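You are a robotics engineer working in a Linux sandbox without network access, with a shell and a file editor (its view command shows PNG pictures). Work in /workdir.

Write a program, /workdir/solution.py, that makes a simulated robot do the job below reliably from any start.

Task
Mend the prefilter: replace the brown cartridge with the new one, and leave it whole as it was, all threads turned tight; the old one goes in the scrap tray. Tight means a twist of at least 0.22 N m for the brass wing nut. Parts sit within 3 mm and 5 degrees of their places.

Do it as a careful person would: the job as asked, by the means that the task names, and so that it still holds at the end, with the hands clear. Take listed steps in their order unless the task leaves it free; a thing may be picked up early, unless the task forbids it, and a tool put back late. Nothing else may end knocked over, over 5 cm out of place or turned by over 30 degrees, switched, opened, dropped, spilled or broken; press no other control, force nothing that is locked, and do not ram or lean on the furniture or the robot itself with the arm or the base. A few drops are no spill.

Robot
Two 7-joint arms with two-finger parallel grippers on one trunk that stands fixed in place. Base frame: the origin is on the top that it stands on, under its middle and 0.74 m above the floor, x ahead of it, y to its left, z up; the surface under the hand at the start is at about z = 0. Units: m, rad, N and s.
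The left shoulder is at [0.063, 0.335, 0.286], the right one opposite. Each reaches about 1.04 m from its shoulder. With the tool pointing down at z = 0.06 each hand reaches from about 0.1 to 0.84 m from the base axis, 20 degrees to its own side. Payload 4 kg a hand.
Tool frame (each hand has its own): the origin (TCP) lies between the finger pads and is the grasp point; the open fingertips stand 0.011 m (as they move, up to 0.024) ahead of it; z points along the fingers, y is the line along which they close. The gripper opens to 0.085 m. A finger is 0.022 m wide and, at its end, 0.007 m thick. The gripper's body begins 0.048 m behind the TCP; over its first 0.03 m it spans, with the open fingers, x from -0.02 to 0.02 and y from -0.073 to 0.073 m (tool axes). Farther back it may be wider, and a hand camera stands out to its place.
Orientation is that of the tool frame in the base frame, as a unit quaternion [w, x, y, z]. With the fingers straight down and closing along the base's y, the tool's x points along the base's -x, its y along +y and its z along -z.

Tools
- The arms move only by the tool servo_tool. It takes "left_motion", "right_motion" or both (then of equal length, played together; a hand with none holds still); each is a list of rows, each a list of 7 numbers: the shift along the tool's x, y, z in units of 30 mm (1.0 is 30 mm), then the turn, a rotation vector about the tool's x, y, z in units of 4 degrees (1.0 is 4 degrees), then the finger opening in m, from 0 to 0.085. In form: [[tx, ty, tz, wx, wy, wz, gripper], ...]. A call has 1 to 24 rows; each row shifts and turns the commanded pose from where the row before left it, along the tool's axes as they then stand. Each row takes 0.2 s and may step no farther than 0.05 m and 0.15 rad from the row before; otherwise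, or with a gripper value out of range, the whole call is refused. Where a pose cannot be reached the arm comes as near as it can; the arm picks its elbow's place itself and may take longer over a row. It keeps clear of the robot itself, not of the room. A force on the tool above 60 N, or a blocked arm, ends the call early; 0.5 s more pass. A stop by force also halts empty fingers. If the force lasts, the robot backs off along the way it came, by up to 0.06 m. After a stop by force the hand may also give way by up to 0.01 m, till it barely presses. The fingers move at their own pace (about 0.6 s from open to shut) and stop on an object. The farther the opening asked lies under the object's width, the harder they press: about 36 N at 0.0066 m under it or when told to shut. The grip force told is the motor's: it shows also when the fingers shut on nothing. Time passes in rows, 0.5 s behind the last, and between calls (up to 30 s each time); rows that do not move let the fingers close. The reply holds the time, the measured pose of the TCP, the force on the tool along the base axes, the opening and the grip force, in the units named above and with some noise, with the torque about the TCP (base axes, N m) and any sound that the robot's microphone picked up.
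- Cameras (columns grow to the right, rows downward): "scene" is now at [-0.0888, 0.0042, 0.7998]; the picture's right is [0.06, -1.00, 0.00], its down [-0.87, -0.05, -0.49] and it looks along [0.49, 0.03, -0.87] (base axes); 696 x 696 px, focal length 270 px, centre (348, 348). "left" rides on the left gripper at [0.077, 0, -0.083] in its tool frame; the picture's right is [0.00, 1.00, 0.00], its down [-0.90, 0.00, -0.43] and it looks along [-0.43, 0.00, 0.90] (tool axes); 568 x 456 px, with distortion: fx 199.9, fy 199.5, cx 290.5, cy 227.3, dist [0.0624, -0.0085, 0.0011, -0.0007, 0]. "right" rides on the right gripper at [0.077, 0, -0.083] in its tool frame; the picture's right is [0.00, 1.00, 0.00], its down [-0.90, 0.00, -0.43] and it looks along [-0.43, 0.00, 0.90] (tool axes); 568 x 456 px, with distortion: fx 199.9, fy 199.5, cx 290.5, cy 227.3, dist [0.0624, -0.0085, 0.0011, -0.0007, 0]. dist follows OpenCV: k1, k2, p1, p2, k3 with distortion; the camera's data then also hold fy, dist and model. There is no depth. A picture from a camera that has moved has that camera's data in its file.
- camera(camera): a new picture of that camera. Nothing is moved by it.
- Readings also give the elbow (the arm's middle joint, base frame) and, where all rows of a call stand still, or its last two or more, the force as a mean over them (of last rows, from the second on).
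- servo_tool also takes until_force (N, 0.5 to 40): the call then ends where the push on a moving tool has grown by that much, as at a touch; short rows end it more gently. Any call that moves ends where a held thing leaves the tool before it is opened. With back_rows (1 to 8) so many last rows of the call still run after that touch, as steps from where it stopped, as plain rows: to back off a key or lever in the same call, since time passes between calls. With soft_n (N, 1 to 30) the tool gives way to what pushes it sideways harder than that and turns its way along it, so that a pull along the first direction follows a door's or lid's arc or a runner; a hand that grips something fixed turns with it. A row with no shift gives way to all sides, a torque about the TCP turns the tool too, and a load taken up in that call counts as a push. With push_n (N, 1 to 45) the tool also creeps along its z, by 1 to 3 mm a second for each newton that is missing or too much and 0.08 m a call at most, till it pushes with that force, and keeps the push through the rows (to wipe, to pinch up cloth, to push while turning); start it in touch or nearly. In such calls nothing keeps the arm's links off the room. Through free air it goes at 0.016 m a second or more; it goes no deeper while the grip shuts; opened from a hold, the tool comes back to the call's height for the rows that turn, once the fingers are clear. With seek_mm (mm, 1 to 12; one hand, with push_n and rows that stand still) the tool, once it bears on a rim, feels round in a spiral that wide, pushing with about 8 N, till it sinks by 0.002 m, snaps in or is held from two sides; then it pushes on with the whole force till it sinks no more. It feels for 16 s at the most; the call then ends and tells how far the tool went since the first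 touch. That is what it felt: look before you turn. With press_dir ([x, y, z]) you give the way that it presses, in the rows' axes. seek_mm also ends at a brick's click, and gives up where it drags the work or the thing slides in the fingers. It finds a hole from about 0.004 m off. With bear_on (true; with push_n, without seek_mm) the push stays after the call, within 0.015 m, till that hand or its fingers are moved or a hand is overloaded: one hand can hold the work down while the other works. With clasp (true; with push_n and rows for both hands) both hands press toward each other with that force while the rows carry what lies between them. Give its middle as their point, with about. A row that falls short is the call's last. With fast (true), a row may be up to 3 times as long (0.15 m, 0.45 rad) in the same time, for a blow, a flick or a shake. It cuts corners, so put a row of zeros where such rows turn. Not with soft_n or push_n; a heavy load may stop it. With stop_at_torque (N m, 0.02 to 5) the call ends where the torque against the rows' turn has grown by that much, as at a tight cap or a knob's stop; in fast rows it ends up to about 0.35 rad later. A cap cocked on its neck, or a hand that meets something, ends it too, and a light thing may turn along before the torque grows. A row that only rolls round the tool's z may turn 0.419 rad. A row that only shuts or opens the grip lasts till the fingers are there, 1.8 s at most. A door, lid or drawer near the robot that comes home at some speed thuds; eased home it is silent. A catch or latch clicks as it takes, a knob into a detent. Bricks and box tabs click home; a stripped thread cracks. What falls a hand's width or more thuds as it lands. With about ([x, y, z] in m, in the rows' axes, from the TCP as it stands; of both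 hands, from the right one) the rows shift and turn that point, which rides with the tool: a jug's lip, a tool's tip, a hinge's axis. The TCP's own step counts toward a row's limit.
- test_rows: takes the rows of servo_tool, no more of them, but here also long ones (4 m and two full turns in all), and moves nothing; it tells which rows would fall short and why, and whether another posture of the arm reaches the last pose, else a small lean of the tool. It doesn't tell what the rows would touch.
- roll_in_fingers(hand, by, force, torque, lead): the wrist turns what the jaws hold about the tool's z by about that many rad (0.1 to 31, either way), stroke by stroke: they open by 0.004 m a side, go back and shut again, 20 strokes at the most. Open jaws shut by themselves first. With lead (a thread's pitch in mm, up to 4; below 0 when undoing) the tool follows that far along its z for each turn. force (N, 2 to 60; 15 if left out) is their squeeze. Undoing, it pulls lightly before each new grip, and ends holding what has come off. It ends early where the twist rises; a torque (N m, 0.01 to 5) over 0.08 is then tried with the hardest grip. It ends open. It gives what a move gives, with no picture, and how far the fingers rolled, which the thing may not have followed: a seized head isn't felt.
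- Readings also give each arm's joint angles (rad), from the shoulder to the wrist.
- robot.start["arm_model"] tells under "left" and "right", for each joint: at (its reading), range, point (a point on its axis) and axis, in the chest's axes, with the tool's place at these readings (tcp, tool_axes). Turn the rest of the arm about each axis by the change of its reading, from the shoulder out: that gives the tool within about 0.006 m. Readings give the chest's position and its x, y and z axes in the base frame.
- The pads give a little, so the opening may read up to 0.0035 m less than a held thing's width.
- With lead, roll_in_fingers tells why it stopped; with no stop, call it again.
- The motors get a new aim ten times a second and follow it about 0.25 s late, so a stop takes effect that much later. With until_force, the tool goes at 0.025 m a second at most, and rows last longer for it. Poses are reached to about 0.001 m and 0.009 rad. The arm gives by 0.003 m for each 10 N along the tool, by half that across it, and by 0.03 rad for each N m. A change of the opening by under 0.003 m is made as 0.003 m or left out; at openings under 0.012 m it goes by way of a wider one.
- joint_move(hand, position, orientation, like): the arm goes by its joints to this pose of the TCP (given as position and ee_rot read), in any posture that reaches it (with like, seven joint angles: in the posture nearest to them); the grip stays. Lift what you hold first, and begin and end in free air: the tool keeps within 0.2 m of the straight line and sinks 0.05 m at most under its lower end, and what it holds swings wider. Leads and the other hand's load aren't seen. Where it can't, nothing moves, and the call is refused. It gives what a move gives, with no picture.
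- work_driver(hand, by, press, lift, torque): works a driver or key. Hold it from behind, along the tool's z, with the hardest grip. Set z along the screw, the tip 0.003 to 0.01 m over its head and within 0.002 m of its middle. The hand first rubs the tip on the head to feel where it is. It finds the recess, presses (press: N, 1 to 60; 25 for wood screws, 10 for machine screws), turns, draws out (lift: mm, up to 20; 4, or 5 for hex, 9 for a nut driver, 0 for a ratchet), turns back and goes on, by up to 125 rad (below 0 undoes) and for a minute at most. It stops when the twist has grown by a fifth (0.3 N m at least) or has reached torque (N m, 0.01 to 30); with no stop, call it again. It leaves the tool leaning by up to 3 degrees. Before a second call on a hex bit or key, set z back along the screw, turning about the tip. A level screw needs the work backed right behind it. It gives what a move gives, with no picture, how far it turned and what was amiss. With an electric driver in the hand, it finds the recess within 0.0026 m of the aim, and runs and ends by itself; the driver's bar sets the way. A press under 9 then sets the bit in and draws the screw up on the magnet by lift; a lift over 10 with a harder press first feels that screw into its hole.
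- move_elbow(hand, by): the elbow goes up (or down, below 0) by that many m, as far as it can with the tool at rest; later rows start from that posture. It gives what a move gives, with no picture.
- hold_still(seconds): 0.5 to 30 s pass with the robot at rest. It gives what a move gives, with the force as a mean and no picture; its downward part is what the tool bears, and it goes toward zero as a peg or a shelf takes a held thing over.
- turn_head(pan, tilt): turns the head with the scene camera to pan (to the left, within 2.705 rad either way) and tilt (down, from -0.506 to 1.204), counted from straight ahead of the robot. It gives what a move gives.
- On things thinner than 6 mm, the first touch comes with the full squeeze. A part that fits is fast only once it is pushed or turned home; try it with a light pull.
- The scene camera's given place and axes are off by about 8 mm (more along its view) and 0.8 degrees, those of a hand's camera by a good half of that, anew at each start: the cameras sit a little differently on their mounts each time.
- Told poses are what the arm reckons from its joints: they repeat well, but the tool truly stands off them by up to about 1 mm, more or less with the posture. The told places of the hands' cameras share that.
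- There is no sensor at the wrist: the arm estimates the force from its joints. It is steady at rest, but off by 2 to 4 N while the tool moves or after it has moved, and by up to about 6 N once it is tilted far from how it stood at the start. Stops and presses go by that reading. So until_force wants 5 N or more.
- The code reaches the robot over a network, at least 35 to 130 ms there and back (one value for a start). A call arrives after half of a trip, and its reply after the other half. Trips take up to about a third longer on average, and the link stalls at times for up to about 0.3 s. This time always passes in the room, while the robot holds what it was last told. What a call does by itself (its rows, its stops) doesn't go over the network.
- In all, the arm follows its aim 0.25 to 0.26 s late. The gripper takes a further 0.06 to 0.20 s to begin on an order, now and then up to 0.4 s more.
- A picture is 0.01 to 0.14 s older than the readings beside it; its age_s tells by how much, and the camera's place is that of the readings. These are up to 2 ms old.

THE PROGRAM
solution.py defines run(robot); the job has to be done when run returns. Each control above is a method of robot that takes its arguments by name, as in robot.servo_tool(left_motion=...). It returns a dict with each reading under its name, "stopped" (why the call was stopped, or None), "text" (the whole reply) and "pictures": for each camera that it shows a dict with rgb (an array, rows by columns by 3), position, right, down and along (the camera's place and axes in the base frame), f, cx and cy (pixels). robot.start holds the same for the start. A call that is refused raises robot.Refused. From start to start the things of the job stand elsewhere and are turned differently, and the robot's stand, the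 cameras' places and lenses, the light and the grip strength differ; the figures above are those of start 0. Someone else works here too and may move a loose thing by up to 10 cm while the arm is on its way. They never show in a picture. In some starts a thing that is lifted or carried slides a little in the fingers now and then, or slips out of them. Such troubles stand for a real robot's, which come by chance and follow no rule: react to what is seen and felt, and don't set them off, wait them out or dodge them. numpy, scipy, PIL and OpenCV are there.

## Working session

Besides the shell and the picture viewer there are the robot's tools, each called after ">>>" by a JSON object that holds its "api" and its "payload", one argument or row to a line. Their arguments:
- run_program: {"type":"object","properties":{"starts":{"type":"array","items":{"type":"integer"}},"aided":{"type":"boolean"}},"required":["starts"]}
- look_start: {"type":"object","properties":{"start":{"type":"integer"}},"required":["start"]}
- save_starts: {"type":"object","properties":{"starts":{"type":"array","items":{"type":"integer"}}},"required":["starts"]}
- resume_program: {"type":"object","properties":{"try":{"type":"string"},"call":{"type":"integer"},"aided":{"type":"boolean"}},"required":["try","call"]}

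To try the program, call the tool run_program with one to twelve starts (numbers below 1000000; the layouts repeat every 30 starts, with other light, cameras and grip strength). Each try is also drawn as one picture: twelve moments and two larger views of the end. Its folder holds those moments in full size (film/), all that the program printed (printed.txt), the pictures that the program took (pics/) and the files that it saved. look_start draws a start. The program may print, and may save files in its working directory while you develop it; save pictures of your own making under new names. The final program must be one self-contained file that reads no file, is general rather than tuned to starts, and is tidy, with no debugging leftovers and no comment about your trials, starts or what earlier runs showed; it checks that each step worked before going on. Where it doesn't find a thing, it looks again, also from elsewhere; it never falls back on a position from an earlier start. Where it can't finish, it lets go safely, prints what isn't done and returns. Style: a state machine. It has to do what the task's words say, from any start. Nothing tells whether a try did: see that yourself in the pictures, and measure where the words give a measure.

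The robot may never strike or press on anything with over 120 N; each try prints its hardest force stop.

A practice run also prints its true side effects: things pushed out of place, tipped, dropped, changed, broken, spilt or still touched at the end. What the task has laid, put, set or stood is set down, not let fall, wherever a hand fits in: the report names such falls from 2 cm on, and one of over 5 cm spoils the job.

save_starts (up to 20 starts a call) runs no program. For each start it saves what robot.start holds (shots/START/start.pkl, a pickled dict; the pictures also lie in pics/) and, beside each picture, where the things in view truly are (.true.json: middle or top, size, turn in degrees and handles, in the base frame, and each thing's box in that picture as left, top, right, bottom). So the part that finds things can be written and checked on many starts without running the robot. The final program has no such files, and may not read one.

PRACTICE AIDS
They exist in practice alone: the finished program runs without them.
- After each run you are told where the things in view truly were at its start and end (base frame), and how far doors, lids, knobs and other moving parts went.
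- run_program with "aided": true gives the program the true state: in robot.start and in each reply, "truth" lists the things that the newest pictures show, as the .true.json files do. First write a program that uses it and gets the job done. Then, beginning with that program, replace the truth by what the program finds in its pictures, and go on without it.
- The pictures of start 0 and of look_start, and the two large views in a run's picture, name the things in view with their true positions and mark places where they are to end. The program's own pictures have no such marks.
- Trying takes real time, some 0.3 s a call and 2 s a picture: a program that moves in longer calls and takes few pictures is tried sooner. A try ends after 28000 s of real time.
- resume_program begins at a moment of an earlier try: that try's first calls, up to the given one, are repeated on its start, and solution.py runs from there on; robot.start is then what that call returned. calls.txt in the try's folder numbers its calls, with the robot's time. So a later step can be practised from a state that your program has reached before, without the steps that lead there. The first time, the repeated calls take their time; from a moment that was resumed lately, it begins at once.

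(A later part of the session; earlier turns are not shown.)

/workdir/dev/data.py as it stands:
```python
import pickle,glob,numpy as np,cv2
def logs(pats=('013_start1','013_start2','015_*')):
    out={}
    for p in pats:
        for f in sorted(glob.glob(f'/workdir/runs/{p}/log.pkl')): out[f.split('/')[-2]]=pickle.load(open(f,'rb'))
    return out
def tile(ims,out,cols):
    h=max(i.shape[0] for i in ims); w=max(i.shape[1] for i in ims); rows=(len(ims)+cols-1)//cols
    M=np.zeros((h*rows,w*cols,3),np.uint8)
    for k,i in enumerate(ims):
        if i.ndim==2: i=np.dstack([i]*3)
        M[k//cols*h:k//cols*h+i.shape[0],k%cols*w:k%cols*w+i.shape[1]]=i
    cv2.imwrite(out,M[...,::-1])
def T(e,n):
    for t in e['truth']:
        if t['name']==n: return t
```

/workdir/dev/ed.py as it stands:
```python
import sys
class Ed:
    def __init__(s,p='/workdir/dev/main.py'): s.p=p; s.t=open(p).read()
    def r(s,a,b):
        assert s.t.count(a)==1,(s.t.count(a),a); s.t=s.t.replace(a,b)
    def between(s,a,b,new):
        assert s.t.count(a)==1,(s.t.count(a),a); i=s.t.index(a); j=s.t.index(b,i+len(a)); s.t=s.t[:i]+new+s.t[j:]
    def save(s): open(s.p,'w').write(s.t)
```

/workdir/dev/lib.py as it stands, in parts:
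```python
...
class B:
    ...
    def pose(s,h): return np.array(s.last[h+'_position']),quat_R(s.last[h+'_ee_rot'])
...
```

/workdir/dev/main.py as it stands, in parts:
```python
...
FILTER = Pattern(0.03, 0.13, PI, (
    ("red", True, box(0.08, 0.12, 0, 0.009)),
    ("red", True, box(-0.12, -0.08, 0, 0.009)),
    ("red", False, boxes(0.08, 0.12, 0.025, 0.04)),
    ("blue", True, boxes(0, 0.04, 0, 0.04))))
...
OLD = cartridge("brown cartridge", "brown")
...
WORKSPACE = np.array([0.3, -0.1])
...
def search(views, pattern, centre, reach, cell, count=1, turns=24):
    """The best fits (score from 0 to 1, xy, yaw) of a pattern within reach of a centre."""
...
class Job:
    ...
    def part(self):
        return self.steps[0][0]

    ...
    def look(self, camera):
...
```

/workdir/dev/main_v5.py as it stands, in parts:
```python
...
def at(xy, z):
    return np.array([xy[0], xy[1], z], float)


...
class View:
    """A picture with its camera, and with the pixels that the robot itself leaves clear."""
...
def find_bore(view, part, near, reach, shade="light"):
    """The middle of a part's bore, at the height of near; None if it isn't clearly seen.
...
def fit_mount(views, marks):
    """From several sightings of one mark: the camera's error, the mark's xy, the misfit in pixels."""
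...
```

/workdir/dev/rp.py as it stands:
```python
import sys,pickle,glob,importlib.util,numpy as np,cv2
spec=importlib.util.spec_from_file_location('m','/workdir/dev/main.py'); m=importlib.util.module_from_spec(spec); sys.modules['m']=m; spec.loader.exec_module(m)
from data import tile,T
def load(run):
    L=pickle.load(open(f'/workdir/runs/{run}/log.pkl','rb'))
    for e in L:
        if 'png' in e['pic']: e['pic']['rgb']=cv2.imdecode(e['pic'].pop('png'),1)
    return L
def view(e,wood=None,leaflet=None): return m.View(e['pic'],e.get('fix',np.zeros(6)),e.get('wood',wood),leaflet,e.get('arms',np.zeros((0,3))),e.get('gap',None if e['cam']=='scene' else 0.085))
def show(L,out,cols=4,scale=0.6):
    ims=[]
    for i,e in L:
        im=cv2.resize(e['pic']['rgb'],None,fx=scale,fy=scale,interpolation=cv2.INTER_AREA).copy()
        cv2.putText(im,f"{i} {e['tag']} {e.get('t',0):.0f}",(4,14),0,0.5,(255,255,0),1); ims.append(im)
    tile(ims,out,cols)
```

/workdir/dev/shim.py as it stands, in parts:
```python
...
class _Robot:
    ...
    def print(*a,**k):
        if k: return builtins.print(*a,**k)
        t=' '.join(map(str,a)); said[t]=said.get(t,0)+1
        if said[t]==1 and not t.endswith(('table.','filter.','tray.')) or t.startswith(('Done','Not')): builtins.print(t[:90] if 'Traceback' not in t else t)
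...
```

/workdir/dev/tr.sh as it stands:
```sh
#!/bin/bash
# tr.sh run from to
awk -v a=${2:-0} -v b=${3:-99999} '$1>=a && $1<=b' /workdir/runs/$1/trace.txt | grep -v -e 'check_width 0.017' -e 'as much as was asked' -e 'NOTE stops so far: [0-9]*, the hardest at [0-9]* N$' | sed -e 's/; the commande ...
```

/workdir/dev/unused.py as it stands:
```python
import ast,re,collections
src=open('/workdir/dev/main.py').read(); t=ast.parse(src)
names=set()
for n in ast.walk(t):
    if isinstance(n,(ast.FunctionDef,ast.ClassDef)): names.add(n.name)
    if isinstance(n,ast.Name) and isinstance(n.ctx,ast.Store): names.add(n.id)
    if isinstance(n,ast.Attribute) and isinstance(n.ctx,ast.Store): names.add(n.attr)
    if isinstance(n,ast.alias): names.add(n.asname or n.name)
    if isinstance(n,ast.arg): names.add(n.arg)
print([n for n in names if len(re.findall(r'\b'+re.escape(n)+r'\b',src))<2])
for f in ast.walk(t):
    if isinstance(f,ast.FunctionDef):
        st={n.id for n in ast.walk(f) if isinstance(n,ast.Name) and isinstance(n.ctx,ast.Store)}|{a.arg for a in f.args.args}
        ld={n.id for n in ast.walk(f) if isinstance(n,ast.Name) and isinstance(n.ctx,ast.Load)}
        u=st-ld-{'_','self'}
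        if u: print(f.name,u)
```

>>> {"api": "run_program", "payload": {
  "starts": [61,71,72,73,74,76,77,80],
  "aided": true
}}

```text
start 61: the program ran to its end; ended at 592 s after 237 calls; force stops 0; side effects: none; picture: runs/036_start61/film.png
truly, at the start (base frame, m): cartridge middle [0.551, -0.221, 0.055], turned -23.0 degrees; clear filter dome middle [0.255, -0.028, 0.119], turned -45.0 degrees; brass wing nut middle [0.255, -0.028, 0.204], turned -45.0 degrees; brown cartridge middle [0.255, -0.028, 0.108], turned -45.0 degrees; scrap top [0.035, 0.163, 0.004], turned -45.0 degrees; leaflet middle [0.493, 0.147, 0.133], turned -57.0 degrees; food tin middle [0.071, -0.184, 0.053], turned -52.0 degrees
truly, at the end (base frame, m): cartridge middle [0.254, -0.028, 0.108], turned 21.0 degrees; clear filter dome middle [0.255, -0.029, 0.119], turned -60.0 degrees; brass wing nut middle [0.255, -0.028, 0.204], turned 102.0 degrees; brown cartridge middle [0.063, 0.147, 0.059], turned -30.0 degrees; scrap top [0.035, 0.163, 0.004], turned -45.0 degrees; leaflet middle [0.493, 0.147, 0.133], turned -57.0 degrees
The nut took a twist of 0.84 N m.
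Done: the new cartridge is in, the nut is tight, the old cartridge is in the tray.

start 71: the program ran to its end; ended at 604 s after 236 calls; force stops 0; side effects: none; picture: runs/036_start71/film.png
truly, at the start (base frame, m): cartridge middle [0.379, -0.148, 0.055], turned 88.0 degrees; clear filter dome middle [0.255, -0.028, 0.119], turned -45.0 degrees; brass wing nut middle [0.255, -0.028, 0.204], turned -45.0 degrees; brown cartridge middle [0.255, -0.028, 0.108], turned -45.0 degrees; scrap top [0.035, 0.163, 0.004], turned -45.0 degrees; leaflet middle [0.368, 0.267, 0.133], turned -49.0 degrees
truly, at the end (base frame, m): cartridge middle [0.254, -0.028, 0.108], turned 112.0 degrees; clear filter dome middle [0.255, -0.028, 0.119], turned -52.0 degrees; brass wing nut middle [0.255, -0.028, 0.203], turned 118.0 degrees; brown cartridge middle [0.039, 0.164, 0.059], turned -90.0 degrees; scrap top [0.035, 0.163, 0.004], turned -45.0 degrees; leaflet middle [0.368, 0.267, 0.133], turned -49.0 degrees
The nut took a twist of 0.86 N m.
Done: the new cartridge is in, the nut is tight, the old cartridge is in the tray.

start 72: the program ran to its end; ended at 616 s after 246 calls; force stops 0; side effects: none; picture: runs/036_start72/film.png
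truly, at the start (base frame, m): cartridge middle [0.455, -0.226, 0.055], turned -55.0 degrees; clear filter dome middle [0.36, -0.1, 0.119], turned -90.0 degrees; brass wing nut middle [0.36, -0.1, 0.204], turned -90.0 degrees; brown cartridge middle [0.36, -0.1, 0.108], turned -90.0 degrees; scrap top [0.34, 0.19, 0.004], turned -90.0 degrees; leaflet middle [0.645, -0.134, 0.133], turned -99.0 degrees; scrap tray middle [0.34, 0.19, 0.015], turned -90.0 degrees
truly, at the end (base frame, m): cartridge middle [0.359, -0.1, 0.108], turned -40.0 degrees; clear filter dome middle [0.36, -0.1, 0.119], turned -135.0 degrees; brass wing nut middle [0.36, -0.1, 0.204], turned 66.0 degrees; brown cartridge middle [0.34, 0.195, 0.059], turned -59.0 degrees; scrap top [0.34, 0.19, 0.004], turned -90.0 degrees
The nut took a twist of 1.23 N m.
Done: the new cartridge is in, the nut is tight, the old cartridge is in the tray.

start 73: the program ran to its end; ended at 930 s after 383 calls; force stops 0; side effects: none; picture: runs/036_start73/film.png
truly, at the start (base frame, m): cartridge middle [0.175, -0.154, 0.055], turned -31.0 degrees; clear filter dome middle [0.31, -0.15, 0.119], turned -90.0 degrees; brass wing nut middle [0.31, -0.15, 0.204], turned -90.0 degrees; brown cartridge middle [0.31, -0.15, 0.108], turned -90.0 degrees; scrap top [0.29, 0.14, 0.004], turned -90.0 degrees
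truly, at the end (base frame, m): cartridge middle [0.31, -0.15, 0.108], turned -60.0 degrees; clear filter dome middle [0.31, -0.15, 0.119], turned -89.0 degrees; brass wing nut middle [0.31, -0.15, 0.204], turned 25.0 degrees; brown cartridge middle [0.305, 0.141, 0.059], turned -60.0 degrees; scrap top [0.29, 0.14, 0.004], turned -90.0 degrees
park: the part slipped out of the fingers
pick: the part slipped out of the fingers
The nut took a twist of 0.93 N m.
Done: the new cartridge is in, the nut is tight, the old cartridge is in the tray.

start 74: the program ran to its end; ended at 601 s after 239 calls; force stops 0; side effects: none; picture: runs/036_start74/film.png
truly, at the start (base frame, m): cartridge middle [0.401, -0.104, 0.055], turned -138.0 degrees; clear filter dome middle [0.255, -0.028, 0.119], turned -45.0 degrees; brass wing nut middle [0.255, -0.028, 0.204], turned -45.0 degrees; brown cartridge middle [0.255, -0.028, 0.108], turned -45.0 degrees; scrap top [0.035, 0.163, 0.004], turned -45.0 degrees; leaflet middle [0.373, 0.223, 0.133], turned -63.0 degrees; food tin middle [0.071, -0.184, 0.053], turned -52.0 degrees
truly, at the end (base frame, m): cartridge middle [0.255, -0.028, 0.108], turned -107.0 degrees; clear filter dome middle [0.254, -0.028, 0.119], turned -62.0 degrees; brass wing nut middle [0.255, -0.028, 0.204], turned 94.0 degrees; brown cartridge middle [0.039, 0.165, 0.059], turned -60.0 degrees; scrap top [0.035, 0.163, 0.004], turned -45.0 degrees; leaflet middle [0.373, 0.223, 0.133], turned -63.0 degrees
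The nut took a twist of 1.01 N m.
Done: the new cartridge is in, the nut is tight, the old cartridge is in the tray.

start 76: the program ran to its end; ended at 805 s after 331 calls; force stops 0; side effects: none; picture: runs/036_start76/film.png
truly, at the start (base frame, m): cartridge middle [0.066, -0.196, 0.055], turned 103.0 degrees; clear filter dome middle [0.21, -0.15, 0.119], turned -90.0 degrees; brass wing nut middle [0.21, -0.15, 0.204], turned -90.0 degrees; brown cartridge middle [0.21, -0.15, 0.108], turned -90.0 degrees; scrap top [0.19, 0.14, 0.004], turned -90.0 degrees; leaflet middle [0.519, -0.131, 0.133], turned -81.0 degrees
truly, at the end (base frame, m): cartridge middle [0.21, -0.151, 0.108], turned 147.0 degrees; clear filter dome middle [0.211, -0.15, 0.119], turned -84.0 degrees; brass wing nut middle [0.21, -0.15, 0.204], turned 54.0 degrees; brown cartridge middle [0.191, 0.145, 0.059], turned -61.0 degrees; scrap top [0.19, 0.14, 0.004], turned -90.0 degrees
pick: the part slipped out of the fingers
The nut took a twist of 0.98 N m.
Done: the new cartridge is in, the nut is tight, the old cartridge is in the tray.

start 77: the program ran to its end; ended at 602 s after 239 calls; force stops 0; side effects: none; picture: runs/036_start77/film.png
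truly, at the start (base frame, m): cartridge middle [0.392, -0.11, 0.055], turned -59.0 degrees; clear filter dome middle [0.219, 0.007, 0.119], turned -45.0 degrees; brass wing nut middle [0.219, 0.007, 0.204], turned -45.0 degrees; brown cartridge middle [0.219, 0.007, 0.108], turned -45.0 degrees; scrap top [0.0, 0.198, 0.004], turned -45.0 degrees; leaflet middle [0.416, 0.263, 0.133], turned -41.0 degrees
truly, at the end (base frame, m): cartridge middle [0.219, 0.008, 0.108], turned -29.0 degrees; clear filter dome middle [0.22, 0.008, 0.119], turned -29.0 degrees; brass wing nut middle [0.219, 0.007, 0.204], turned 131.0 degrees; brown cartridge middle [0.014, 0.15, 0.059], turned -60.0 degrees; scrap top [0.0, 0.198, 0.004], turned -45.0 degrees; leaflet middle [0.416, 0.263, 0.133], turned -41.0 degrees
The nut took a twist of 0.89 N m.
Done: the new cartridge is in, the nut is tight, the old cartridge is in the tray.

start 80: the program ran to its end; ended at 789 s after 312 calls; force stops 0; side effects: none; picture: runs/036_start80/film.png
truly, at the start (base frame, m): cartridge middle [0.244, -0.111, 0.055], turned 123.0 degrees; clear filter dome middle [0.219, 0.007, 0.119], turned -45.0 degrees; brass wing nut middle [0.219, 0.007, 0.204], turned -45.0 degrees; brown cartridge middle [0.219, 0.007, 0.108], turned -45.0 degrees; scrap top [0.0, 0.198, 0.004], turned -45.0 degrees; leaflet middle [0.503, 0.128, 0.133], turned -42.0 degrees
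truly, at the end (base frame, m): cartridge middle [0.219, 0.008, 0.108], turned 137.0 degrees; clear filter dome middle [0.22, 0.007, 0.119], turned -63.0 degrees; brass wing nut middle [0.219, 0.007, 0.204], turned 160.0 degrees; brown cartridge middle [0.026, 0.154, 0.059], turned 60.0 degrees; scrap top [0.0, 0.198, 0.004], turned -45.0 degrees
unscrew: the part slipped out of the fingers
park: the wing nut did not come to rest
park: the part slipped out of the fingers
The nut took a twist of 0.83 N m.
Done: the new cartridge is in, the nut is tight, the old cartridge is in the tray.
```

```bash
cd /workdir/dev; ./tr.sh 036_start80 190 520 200 | grep -v search; echo; ./tr.sh 036_start73 0 9999 160 | grep -v -e search -e check_width -e tray_spot | sed -n 1,70p
```

```text
 206.7 NOTE heard: thud | stopped in row 6 (right hand): the held thing left the tool
 206.7 TROUBLE Slipped('the part slipped out of the fingers') [0.219 0.008 0.292] [0.28 0.27 0.45]
 206.7 take_stock wing nut
 215.9 scan wing nut
 228.5 candidates [[0.284, 0.18], [0.444, -0.644], [0.576, -0.508], [0.496, -0.588], [0.652, -0.432]] | true [0.283, 0.18, 0.012] yaw -46.0 tilt 180
 228.5 find wing nut
 273.2 examine at [0.284 0.18 ] -> [0.2803 0.1791] yaw 44 tilt 0 | true [0.283, 0.18, 0.012] yaw -46.0 tilt 180
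 273.2 take_off dome
 273.2 choose_hold right [0.219 0.008 0.196] z [-0. -0. -1.] w 0.035 o 0.065 result 0.0 merit 0.040
 298.5 check_width 0.0361 z 0.1960 Tz 0.02
 302.1 park dome
 317.9 release at [ 0.3698 -0.2202 0.1521]
 320.6 set_down [ 0.37 -0.22] yaw 300 tilt 0 seen [ 0.37 -0.2207] yaw 300 tilt 0 | true [0.368, -0.222, 0.074] yaw -102.0 tilt 0
 320.6 take_off brown cartridge
 320.6 tray_spot left none
 320.6 choose_hold right [0.219 0.008 0.164] z [-0. -0. -1.] w 0.052 o 0.082 result 0.0 merit 0.040
 336.7 check_width 0.0529 z 0.1647 Tz 0.04
 340.1 tray_spot right 0.032 [0.0256 0.154 ] yaw 105 tilt 0 tray [0.015 0.2 ] yaw 45 tilt 0
 340.1 scrap brown cartridge
 340.1 tray_spot right 0.032 [0.0256 0.154 ] yaw 105 tilt 0 tray [0.015 0.2 ] yaw 45 tilt 0
 357.5 release at [0.0254 0.1538 0.1157]
 359.9 set_down [0.0256 0.154 ] yaw 105 tilt 0 seen [0.0251 0.1525] yaw 105 tilt 0 | true [0.026, 0.154, 0.059] yaw 60.0 tilt 0
 359.9 pick new cartridge
 359.9 choose_hold right [ 0.244 -0.112 0.111] z [-0. 0. -1.] w 0.052 o 0.082 result 0.0 merit 0.037
 383.5 centre_over [ 0.2445 -0.1125] yaw 0 tilt 0 | true [0.244, -0.111, 0.055] yaw 123.0 tilt 0
 387.6 check_width 0.0512 z 0.1112 Tz 0.03
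 389.9 mount new cartridge
 406.1 release at [0.22 0.0072 0.1642]
 406.1 pick dome
 406.1 choose_hold right [ 0.37 -0.221 0.151] z [ 0. 0. -1.] w 0.035 o 0.065 result 0.0 merit 0.040
 424.8 centre_over [ 0.369 -0.222] yaw 300 tilt 0 | true [0.368, -0.222, 0.074] yaw -102.0 tilt 0
 428.9 check_width 0.0353 z 0.1507 Tz 0.04
 431.3 mount dome
 455.6 NOTE the right tool went since the first touch: [-0.0005, -0.0012, -0.0002] | stopped in row 2 (right hand): it sank and bears again, or is held from two sides
 458.9 release at [0.2192 0.0073 0.1955]
 458.9 pick wing nut
 458.9 choose_hold left [0.28 0.179 0.026] z [-0.11 0.27 -0.96] w 0.0176 o 0.032 result 0.0 merit 0.006
 491.0 park wing nut
 511.4 TROUBLE Trouble('the wing nut did not come to rest') [ 0.3 -0.47 0.45] [ 0.431 -0.078 0.049]
 511.4 back_off wing nut
 515.4 park wing nut

 0.0 survey new cartridge
 79.9 calibrate True [ 0.31127479 -0.15006629] [ 3.3 1.2 7.1 -3.4 6.9 -6.1] | true [0.31, -0.15, 0.204] yaw -90.0 tilt 0
 79.9 candidates [[0.18, -0.156], [0.036, -0.144], [0.1, -0.168], [0.08, -0.084], [0.2, -0.564]] | true [0.175, -0.154, 0.055] yaw -31.0 tilt 0
 79.9 find new cartridge
 100.7 examine at [ 0.18 -0.156] -> [ 0.176 -0.154] yaw 0 tilt 0 | true [0.175, -0.154, 0.055] yaw -31.0 tilt 0
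 100.7 unscrew wing nut
 236.8 park wing nut
 239.2 NOTE heard: thud | stopped (right hand): the held thing left the tool
 239.2 TROUBLE Slipped('the part slipped out of the fingers') [ 0.416 -0.385 0.321] [0.28 0.27 0.45]
 239.2 take_stock wing nut
 245.4 scan wing nut
 260.4 candidates [[0.432, -0.42], [0.332, -0.092], [0.076, -0.12], [0.22, 0.1], [0.36, 0.124]] | true [0.428, -0.418, 0.01] yaw 15.0 tilt 133
 260.4 find wing nut
 278.8 examine at [ 0.432 -0.42 ] -> [ 0.431 -0.4195] yaw 279 tilt 90 | true [0.428, -0.418, 0.01] yaw 15.0 tilt 133
 278.8 pick wing nut
 278.8 choose_hold right [ 0.432 -0.428 0.024] z [-0.09 0.56 -0.83] w 0.052 o 0.082 result 0.0 merit 0.039
 307.9 NOTE stopped in row 5 (right hand): the held thing left the tool
 307.9 TROUBLE Slipped('the part slipped out of the fingers') [ 0.432 -0.429 0.047] [0.28 0.27 0.45]
 307.9 take_stock wing nut
 318.2 scan wing nut
 329.4 candidates [[0.436, -0.408], [0.332, -0.092], [0.08, -0.12], [0.36, 0.116], [0.296, 0.212]] | true [0.431, -0.408, 0.009] yaw 9.0 tilt 90
 329.4 find wing nut
 348.0 examine at [ 0.436 -0.408] -> [ 0.433 -0.4085] yaw 279 tilt 90 | true [0.431, -0.408, 0.009] yaw 9.0 tilt 90
 348.0 pick wing nut
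 348.0 choose_hold right [ 0.434 -0.417 0.024] z [-0.09 0.56 -0.83] w 0.052 o 0.082 result 0.0 merit 0.038
 378.8 NOTE stopped in row 5 (right hand): the held thing left the tool
 378.8 TROUBLE Slipped('the part slipped out of the fingers') [ 0.434 -0.418 0.038] [0.28 0.27 0.45]
 378.8 take_stock wing nut
 389.1 scan wing nut
 400.1 candidates [[0.456, -0.392], [0.328, -0.212], [0.076, -0.12], [0.292, 0.212], [0.368, 0.144]] | true [0.453, -0.391, 0.009] yaw 9.0 tilt 90
 400.1 find wing nut
 417.0 examine at [ 0.456 -0.392] -> [ 0.454 -0.3915] yaw 279 tilt 90 | true [0.453, -0.391, 0.009] yaw 9.0 tilt 90
 417.0 pick wing nut
 417.0 choose_hold right [ 0.455 -0.4 0.024] z [-0.09 0.56 -0.83] w 0.052 o 0.082 result 0.0 merit 0.039
 447.5 park wing nut
 472.1 release at [ 0.53 -0.5052 0.0379]
 474.3 set_down [ 0.53 -0.52] yaw 270 tilt 0 seen None | true [0.453, -0.391, 0.009] yaw 9.0 tilt 90
 474.3 find wing nut
 513.9 examine at [ 0.53 -0.52] -> [ 0.5288 -0.5201] yaw 74 tilt 0 | true [0.528, -0.519, 0.012] yaw -17.0 tilt 0
 513.9 take_off dome
 513.9 choose_hold right [ 0.311 -0.15 0.196] z [ 0. 0. -1.] w 0.035 o 0.065 result 0.0 merit 0.040
 534.9 park dome
 551.0 release at [ 0.35 -0.4197 0.1506]
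 553.7 set_down [ 0.35 -0.42] yaw 300 tilt 0 seen [ 0.3495 -0.42 ] yaw 300 tilt 0 | true [0.35, -0.419, 0.074] yaw -149.0 tilt 0
 553.7 take_off brown cartridge
 553.7 choose_hold left [ 0.311 -0.15 0.164] z [-0. 0. -1.] w 0.052 o 0.082 result 0.0 merit 0.040
 583.9 scrap brown cartridge
 599.6 release at [0.3054 0.14 0.1155]
 602.0 set_down [0.305 0.14 ] yaw 30 tilt 0 seen [0.307 0.137] yaw 30 tilt 0 | true [0.305, 0.141, 0.059] yaw -60.0 tilt 0
 602.0 pick new cartridge
 602.0 choose_hold right [ 0.176 -0.154 0.111] z [-0.21 -0.21 -0.96] w 0.052 o 0.082 result 0.0 merit 0.024
 627.0 park new cartridge
 646.2 release at [ 0.1898 -0.0398 0.1112]
 648.7 set_down [ 0.19 -0.04] yaw 0 tilt 0 seen None | true [0.175, -0.154, 0.055] yaw -31.0 tilt 0
 648.7 find new cartridge
 656.7 examine at [ 0.19 -0.04] -> [ 0.19 -0.04] yaw 0 tilt 0 | true [0.189, -0.04, 0.055] yaw -31.0 tilt 0
 656.7 pick new cartridge
 656.7 choose_hold right [ 0.19 -0.04 0.111] z [-0. -0. -1.] w 0.052 o 0.082 result 0.0 merit 0.040
 671.1 centre_over [ 0.191 -0.0385] yaw 0 tilt 0 | true [0.189, -0.04, 0.055] yaw -31.0 tilt 0
 677.6 mount new cartridge
 694.6 release at [ 0.3115 -0.1501 0.1648]
 694.6 pick dome
 694.6 choose_hold right [ 0.349 -0.42 0.151] z [-0. 0. -1.] w 0.035 o 0.065 result 0.0 merit 0.040
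 702.6 posture differs [ 0.232 -0.021 0.538 1.836 0.005 1.323 0.045] [-0.3 -0. 0. 1.82 0. 1.32 0.04]
 711.1 centre_over [ 0.3515 -0.4202] yaw 300 tilt 0 | true [0.35, -0.419, 0.074] yaw -149.0 tilt 0
 717.8 mount dome
 735.5 release at [ 0.3114 -0.1495 0.1962]
 735.5 pick wing nut
 735.5 choose_hold right [ 0.529 -0.52 0.026] z [-0. -0. -1.] w 0.0176 o 0.048 result 0.0 merit 0.040
 757.2 centre_over [ 0.5284 -0.5201] yaw 74 tilt 0 | true [0.528, -0.519, 0.012] yaw -17.0 tilt 0
```

View /workdir/runs/036_start80/film.png

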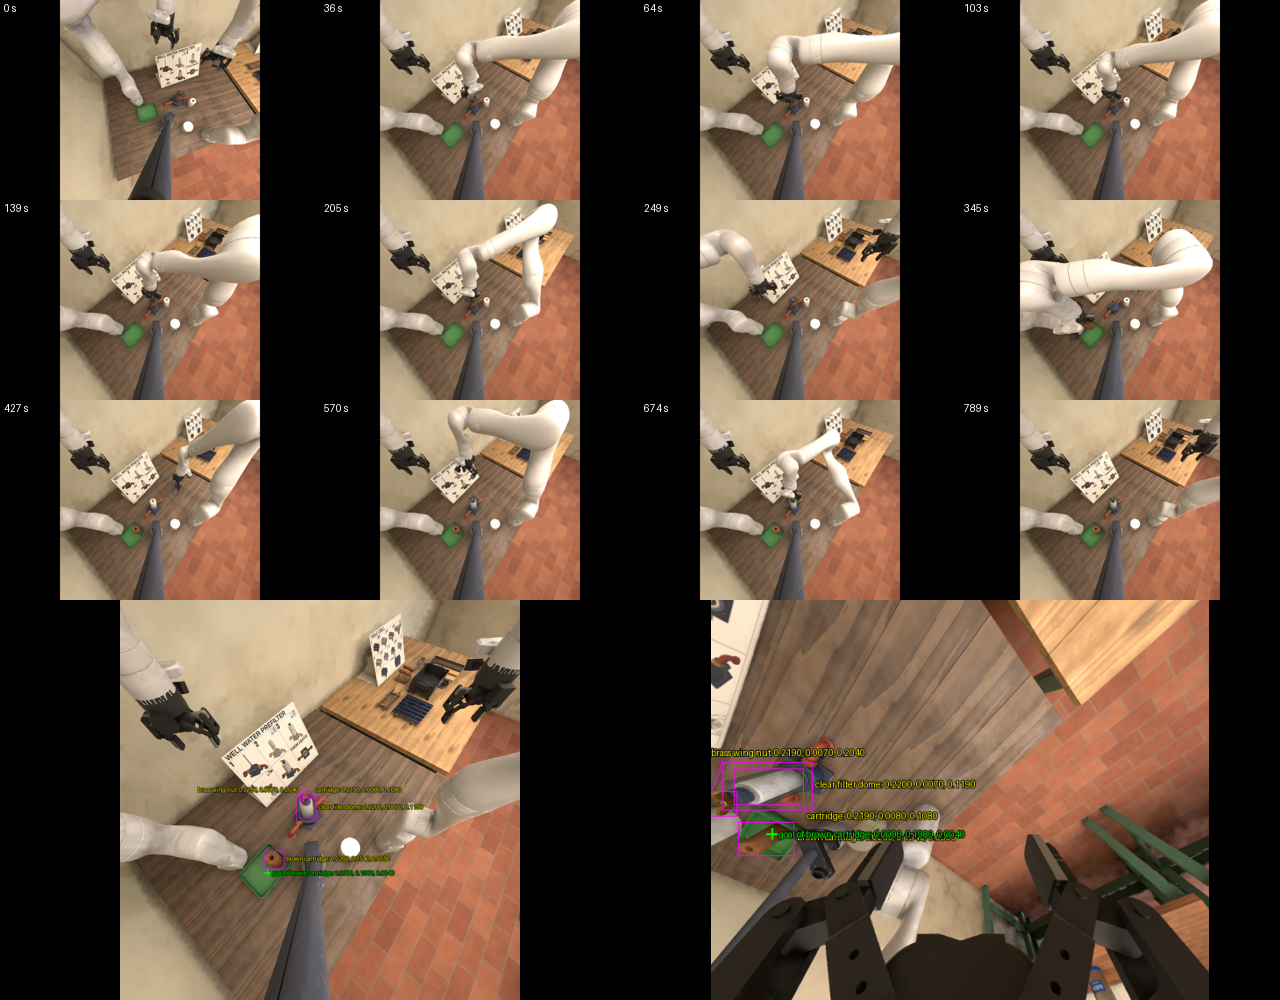

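```bash
cd /workdir/dev; ./tr.sh 036_start80 505 800 200 | grep -v search | head -40; grep -n -E "^ *[0-9]+ .* (50[0-9]|51[0-9]|52[0-9])\.[0-9]" ../runs/036_start80/calls.txt | cut -c1-220 | head -20; head -3 ../runs/036_start80/calls.txt | cut -c1-200; echo; ./tr.sh 036_start76 230 620 170 | grep -v -e search -e tray_spot
```

```text
 511.4 TROUBLE Trouble('the wing nut did not come to rest') [ 0.3 -0.47 0.45] [ 0.431 -0.078 0.049]
 511.4 back_off wing nut
 515.4 park wing nut
 523.5 NOTE heard: thud | stopped in row 11 (left hand): the held thing left the tool
 523.5 TROUBLE Slipped('the part slipped out of the fingers') [ 0.3 -0.47 0.45] [0.37 0. 0.22]
 523.5 take_stock wing nut
 535.7 posture differs [ 0.494 0.023 -0.532 1.798 0.01 1.328 0.541] [1.02 0. 0. 1.82 0. 1.32 0.55]
 535.7 scan wing nut
 547.0 candidates [[0.364, 0.016], [0.444, -0.644], [0.644, -0.44], [0.592, -0.492], [0.804, -0.28]] | true [0.362, 0.014, 0.012] yaw 162.0 tilt 0
 547.0 find wing nut
 581.2 examine at [0.364 0.016] -> [0.3622 0.0146] yaw 72 tilt 0 | true [0.362, 0.014, 0.012] yaw 162.0 tilt 0
 581.2 pick wing nut
 581.2 choose_hold right [0.362 0.015 0.026] z [-0. -0. -1.] w 0.0176 o 0.048 result 0.0 merit 0.038
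 607.0 centre_over [0.3618 0.0146] yaw 72 tilt 0 | true [0.362, 0.014, 0.012] yaw 162.0 tilt 0
 613.3 mount wing nut
 623.4 release at [0.2194 0.008 0.2277]
 623.4 tighten wing nut
 755.4 NOTE stopped in row 4 (right hand): the torque grew by the amount asked
 765.8 find brown cartridge
 777.0 examine at [0.025 0.153] -> [0.0271 0.1525] yaw 0 tilt 0 | true [0.026, 0.154, 0.059] yaw 60.0 tilt 0
 777.0 withdraw 
 788.6 end 295 MB 5 setbacks
1 9.2 s joint_move
2 10.0 s servo_tool
3 16.1 s joint_move

 243.1 release at [ 0.3899 -0.5204 0.0272]
 245.6 set_down [ 0.39 -0.52] yaw 270 tilt 0 seen [ 0.39 -0.5202] yaw 270 tilt 0 | true [0.389, -0.52, 0.012] yaw 1.0 tilt 0
 245.6 take_off dome
 245.6 choose_hold right [ 0.21 -0.15 0.196] z [-0. 0. -1.] w 0.035 o 0.065 result 0.0 merit 0.040
 262.3 check_width 0.0348 z 0.1957 Tz -0.04
 266.1 park dome
 282.7 release at [ 0.3498 -0.3797 0.1509]
 285.4 set_down [ 0.35 -0.38] yaw 300 tilt 0 seen [ 0.3475 -0.3812] yaw 300 tilt 0 | true [0.347, -0.38, 0.074] yaw -157.0 tilt 0
 285.4 take_off brown cartridge
 285.4 choose_hold left [ 0.21 -0.15 0.164] z [-0. 0. -1.] w 0.052 o 0.082 result 0.0 merit 0.040
 311.7 check_width 0.0516 z 0.1646 Tz 0.03
 315.4 scrap brown cartridge
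 331.1 release at [0.1896 0.1446 0.1153]
 333.6 set_down [0.19 0.145] yaw 30 tilt 0 seen [0.191 0.145] yaw 30 tilt 0 | true [0.191, 0.145, 0.059] yaw -61.0 tilt 0
 333.6 pick new cartridge
 333.6 choose_hold right [ 0.066 -0.196 0.111] z [-0.26 -0.45 -0.85] w 0.052 o 0.082 result 0.0 merit 0.007
 345.9 posture differs [ 0.613 0.017 -0.651 1.958 -0.103 1.71 -0.208] [ 1.26 -0. 0. 1.98 -0.11 1.71 -0.2 ]
 357.5 check_width 0.0516 z 0.1098 Tz 0.18
 359.9 park new cartridge
 381.2 release at [ 0.2505 -0.5402 0.1099]
 383.7 set_down [ 0.25 -0.54] yaw 270 tilt 0 seen None | true [0.066, -0.196, 0.055] yaw 103.0 tilt 0
 383.7 find new cartridge
 391.8 examine at [ 0.25 -0.54] -> [ 0.25 -0.542] yaw 0 tilt 0 | true [0.251, -0.539, 0.055] yaw 12.0 tilt 0
 391.8 pick new cartridge
 391.8 choose_hold right [ 0.25 -0.542 0.111] z [-0. 0. -1.] w 0.052 o 0.082 result 0.0 merit 0.040
 404.4 centre_over [ 0.2515 -0.5415] yaw 0 tilt 0 | true [0.251, -0.539, 0.055] yaw 12.0 tilt 0
 408.6 check_width 0.0528 z 0.1116 Tz 0.04
 410.7 NOTE stopped in row 1 (right hand): the held thing left the tool
 410.7 TROUBLE Slipped('the part slipped out of the fingers') [ 0.251 -0.541 0.136] [0.28 0.271 0.45 ]
 410.7 take_stock new cartridge
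 421.4 scan new cartridge
 432.8 candidates [[0.256, -0.564], [-0.12, -0.156], [-0.008, -0.152], [0.252, -0.68], [0.128, -0.672]] | true [0.257, -0.563, 0.055] yaw 48.0 tilt 0
 432.8 find new cartridge
 441.0 examine at [ 0.256 -0.564] -> [ 0.256 -0.564] yaw 0 tilt 0 | true [0.257, -0.563, 0.055] yaw 48.0 tilt 0
 441.0 pick new cartridge
 441.0 choose_hold right [ 0.256 -0.564 0.111] z [-0. 0. -1.] w 0.052 o 0.082 result 0.0 merit 0.040
 454.0 centre_over [ 0.2575 -0.565 ] yaw 0 tilt 0 | true [0.257, -0.563, 0.055] yaw 48.0 tilt 0
 458.2 check_width 0.0516 z 0.1110 Tz -0.03
 459.9 NOTE stopped in row 4 (right hand): the held thing left the tool
 459.9 TROUBLE Slipped('the part slipped out of the fingers') [ 0.258 -0.565 0.137] [0.28 0.27 0.45]
 459.9 take_stock new cartridge
 470.3 scan new cartridge
 481.8 candidates [[0.256, -0.564], [0.252, -0.68], [-0.12, -0.156], [-0.008, -0.152], [0.128, -0.672]] | true [0.256, -0.563, 0.055] yaw 47.0 tilt 0
 481.8 find new cartridge
 490.0 examine at [ 0.256 -0.564] -> [ 0.256 -0.564] yaw 0 tilt 0 | true [0.256, -0.563, 0.055] yaw 47.0 tilt 0
 490.0 pick new cartridge
 490.0 choose_hold right [ 0.256 -0.564 0.111] z [-0. 0. -1.] w 0.052 o 0.082 result 0.0 merit 0.040
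 502.9 centre_over [ 0.2565 -0.5655] yaw 0 tilt 0 | true [0.256, -0.563, 0.055] yaw 47.0 tilt 0
 507.1 check_width 0.0511 z 0.1116 Tz -0.12
 509.6 mount new cartridge
 529.6 release at [ 0.21 -0.1504 0.1678]
 529.6 pick dome
 529.6 choose_hold right [ 0.347 -0.381 0.151] z [-0. -0. -1.] w 0.035 o 0.065 result 0.0 merit 0.040
 545.7 centre_over [ 0.348 -0.3812] yaw 300 tilt 0 | true [0.347, -0.38, 0.074] yaw -157.0 tilt 0
 549.9 check_width 0.0355 z 0.1505 Tz 0.01
 552.4 mount dome
 587.8 NOTE the right tool went since the first touch: [-0.0006, -0.0027, 0.0004]
 592.7 release at [ 0.2101 -0.152 0.1957]
 592.7 pick wing nut
 592.7 choose_hold right [ 0.39 -0.52 0.026] z [-0. 0. -1.] w 0.0176 o 0.048 result 0.0 merit 0.040
 616.2 centre_over [ 0.3889 -0.5206] yaw 270 tilt 0 | true [0.389, -0.52, 0.012] yaw 1.0 tilt 0
```

```bash
cd /workdir/dev; for r in 027 029 030 035 036; do echo "$r mounts $(cat ../runs/${r}_*/trace.txt | grep -c -E '^ *[0-9.]+ mount') seeks $(cat ../runs/${r}_*/trace.txt | grep -c 'since the first touch')"; done; grep -h -B2 'since the first touch' ../runs/02[79]_*/trace.txt ../runs/036_*/trace.txt | grep -E 'mount|first' | cut -c1-110
cat > t19.py <<'E'
from rp import *
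spec=importlib.util.spec_from_file_location('o','/workdir/dev/main_v5.py'); o=importlib.util.module_from_spec(spec); sys.modules['o']=o; spec.loader.exec_module(o)
for f in sorted(glob.glob('/workdir/runs/036*/log.pkl')+glob.glob('/workdir/runs/029*/log.pkl')):
    L=pickle.load(open(f,'rb')); out=[]
    E=[e for e in L if e['tag']=='survey' and 'calibrate' in e['caller']]
    for e in E: e['pic']['rgb']=cv2.imdecode(e['pic'].pop('png'),1)
    for mod in (o,m):
        V=[];M=[]
        for e in E:
            v=mod.View(e['pic'],np.zeros(6),e['wood'],None,e['arms'],e['gap']); c=mod.at(T(e,'brass wing nut')['centre'],0.206)
            b=mod.find_bore(v,mod.NUT,c,0.015,'gold' if mod is o else True)
            if b is not None: V.append(v); M.append(b)
        fix,ax,mis=mod.fit_mount(V,M)
        # where a mark straight under the fingers, 0.045 below, would be seen to shift
        R=V[0].told_axes; out.append((len(M),ax,fix,mis))
    (n0,a0,f0,m0),(n1,a1,f1,m1)=out
    print(f.split('/')[-2],n0,n1,'axis diff',np.round((a1-a0)*1e3,2),'fix diff',np.round((f1-f0)*1e3,1),f'misfit {m0:.2f} {m1:.2f}')
E
python t19.py
```

```text
027 mounts 27 seeks 5
029 mounts 26 seeks 4
030 mounts 25 seeks 1
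035 mounts 26 seeks 4
036 mounts 24 seeks 6
 397.6 mount dome
 419.2    NOTE the right tool went since the first touch: [-0.0005, 0.0007, -0.0179] | stopped in row 2 (right
 416.7 mount dome
 438.5    NOTE the right tool went since the first touch: [-0.0016, 0.001, -0.0181] | stopped in row 2 (right 
1658.1 mount dome
1680.2    NOTE the right tool went since the first touch: [-0.0007, 0.0014, -0.0182] | stopped in row 2 (right
1795.9 mount wing nut
1810.2    NOTE the right tool went since the first touch: [-0.0023, -0.0007, -0.0073] | stopped in row 2 (righ
 363.3 mount dome
 397.7    NOTE the right tool went since the first touch: [-0.0012, -0.0008, -0.001]
 659.8 mount dome
 684.7    NOTE the right tool went since the first touch: [-0.0024, 0.0003, -0.0002] | stopped in row 2 (right
 776.5 mount wing nut
 807.6    NOTE the right tool went since the first touch: [-0.0003, -0.0001, -0.0009]
 512.1 mount dome
 531.6    NOTE the right tool went since the first touch: [-0.0007, 0.0008, -0.018] | stopped in row 2 (right 
 710.9 mount dome
 745.6    NOTE the right tool went since the first touch: [-0.0013, -0.001, -0.0005]
 363.7 mount dome
 386.9    NOTE the right tool went since the first touch: [0.0006, -0.0011, 0.0] | stopped in row 2 (right han
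 372.1 mount dome
 396.5    NOTE the right tool went since the first touch: [-0.0001, -0.001, -0.0001] | stopped in row 2 (right
 372.4 mount dome
 394.0    NOTE the right tool went since the first touch: [-0.0004, -0.0009, -0.0181] | stopped in row 2 (righ
 552.4 mount dome
 587.8    NOTE the right tool went since the first touch: [-0.0006, -0.0027, 0.0004]
 374.3 mount dome
 396.0    NOTE the right tool went since the first touch: [0.001, -0.0002, -0.0182] | stopped in row 2 (right 
 431.3 mount dome
 455.6    NOTE the right tool went since the first touch: [-0.0005, -0.0012, -0.0002] | stopped in row 2 (righ
029_start42 10 10 axis diff [0. 0.] fix diff [0. 0. 0. 0. 0. 0.] misfit 0.16 0.16
029_start44 10 10 axis diff [0. 0.] fix diff [0. 0. 0. 0. 0. 0.] misfit 0.11 0.11
029_start45 10 10 axis diff [0. 0.] fix diff [0. 0. 0. 0. 0. 0.] misfit 0.15 0.15
029_start46 10 10 axis diff [0. 0.] fix diff [0. 0. 0. 0. 0. 0.] misfit 0.11 0.11
029_start47 10 10 axis diff [0. 0.] fix diff [0. 0. 0. 0. 0. 0.] misfit 0.13 0.13
029_start48 9 10 axis diff [-0.03 -0.  ] fix diff [ 0.   0.2  0.1  1.2 -0.3  1.3] misfit 0.11 0.14
029_start49 10 10 axis diff [0. 0.] fix diff [0. 0. 0. 0. 0. 0.] misfit 0.11 0.11
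029_start50 10 10 axis diff [0. 0.] fix diff [0. 0. 0. 0. 0. 0.] misfit 0.10 0.10
036_start61 6 10 axis diff [ 0.05 -0.05] fix diff [-0.6 -0.6  0.3 -2.9  3.   1.8] misfit 0.11 0.18
036_start71 10 10 axis diff [0. 0.] fix diff [0. 0. 0. 0. 0. 0.] misfit 0.20 0.20
036_start72 10 10 axis diff [0. 0.] fix diff [0. 0. 0. 0. 0. 0.] misfit 0.12 0.12
036_start73 9 10 axis diff [-0.06 -0.  ] fix diff [ 0.1  0.6  0.3  4.  -1.   0.1] misfit 0.09 0.19
036_start74 10 10 axis diff [0. 0.] fix diff [0. 0. 0. 0. 0. 0.] misfit 0.11 0.11
036_start76 10 10 axis diff [0. 0.] fix diff [0. 0. 0. 0. 0. 0.] misfit 0.18 0.18
036_start77 10 10 axis diff [0.05 0.04] fix diff [-0.1  0.1 -0.2  0.7  0.7 -0.2] misfit 0.16 0.14
036_start80 10 10 axis diff [-0.03  0.04] fix diff [ 0.1  0.1 -0.4  0.1  0.1 -0. ] misfit 0.19 0.15
```

```bash
cd /workdir/dev; cat > x.py <<'E'
from ed import Ed
e=Ed()
e.r('''        if hold.grip.straight:
            bore = find_bore(self.look(arm.name), part, at(pose.xy, pose.floor + part.face), 0.012)
''','''        if hold.grip.straight and (arm is self.right or part is OLD):  # else it is examined anew
            bore = find_bore(self.look(arm.name), part, at(pose.xy, pose.floor + part.face), 0.012)
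''')
e.r('''            for score, xy, _ in search(views, FILTER, WORKSPACE, 0.35, 0.004, count=3):''','''            for score, xy, _ in search(views, FILTER, WORKSPACE, 0.35, 0.004, count=3):''')
e.save()
E
python x.py; python unused.py; awk 'length>120' main.py; cp main.py main_v6.py; cp main.py ../solution.py; cd ..; python -c "
import importlib.util,sys
s=importlib.util.spec_from_file_location('s','solution.py'); m=importlib.util.module_from_spec(s); sys.modules['s']=m; s.loader.exec_module(m); print('ok',m.run)"; grep -n -i -E "truth|open\(|pickle|debug|trial|start [0-9]" solution.py; rm -rf __pycache__
```

```text
[]
search {'score'}
ok <function run at 0x7fdf6c43ccc0>
```

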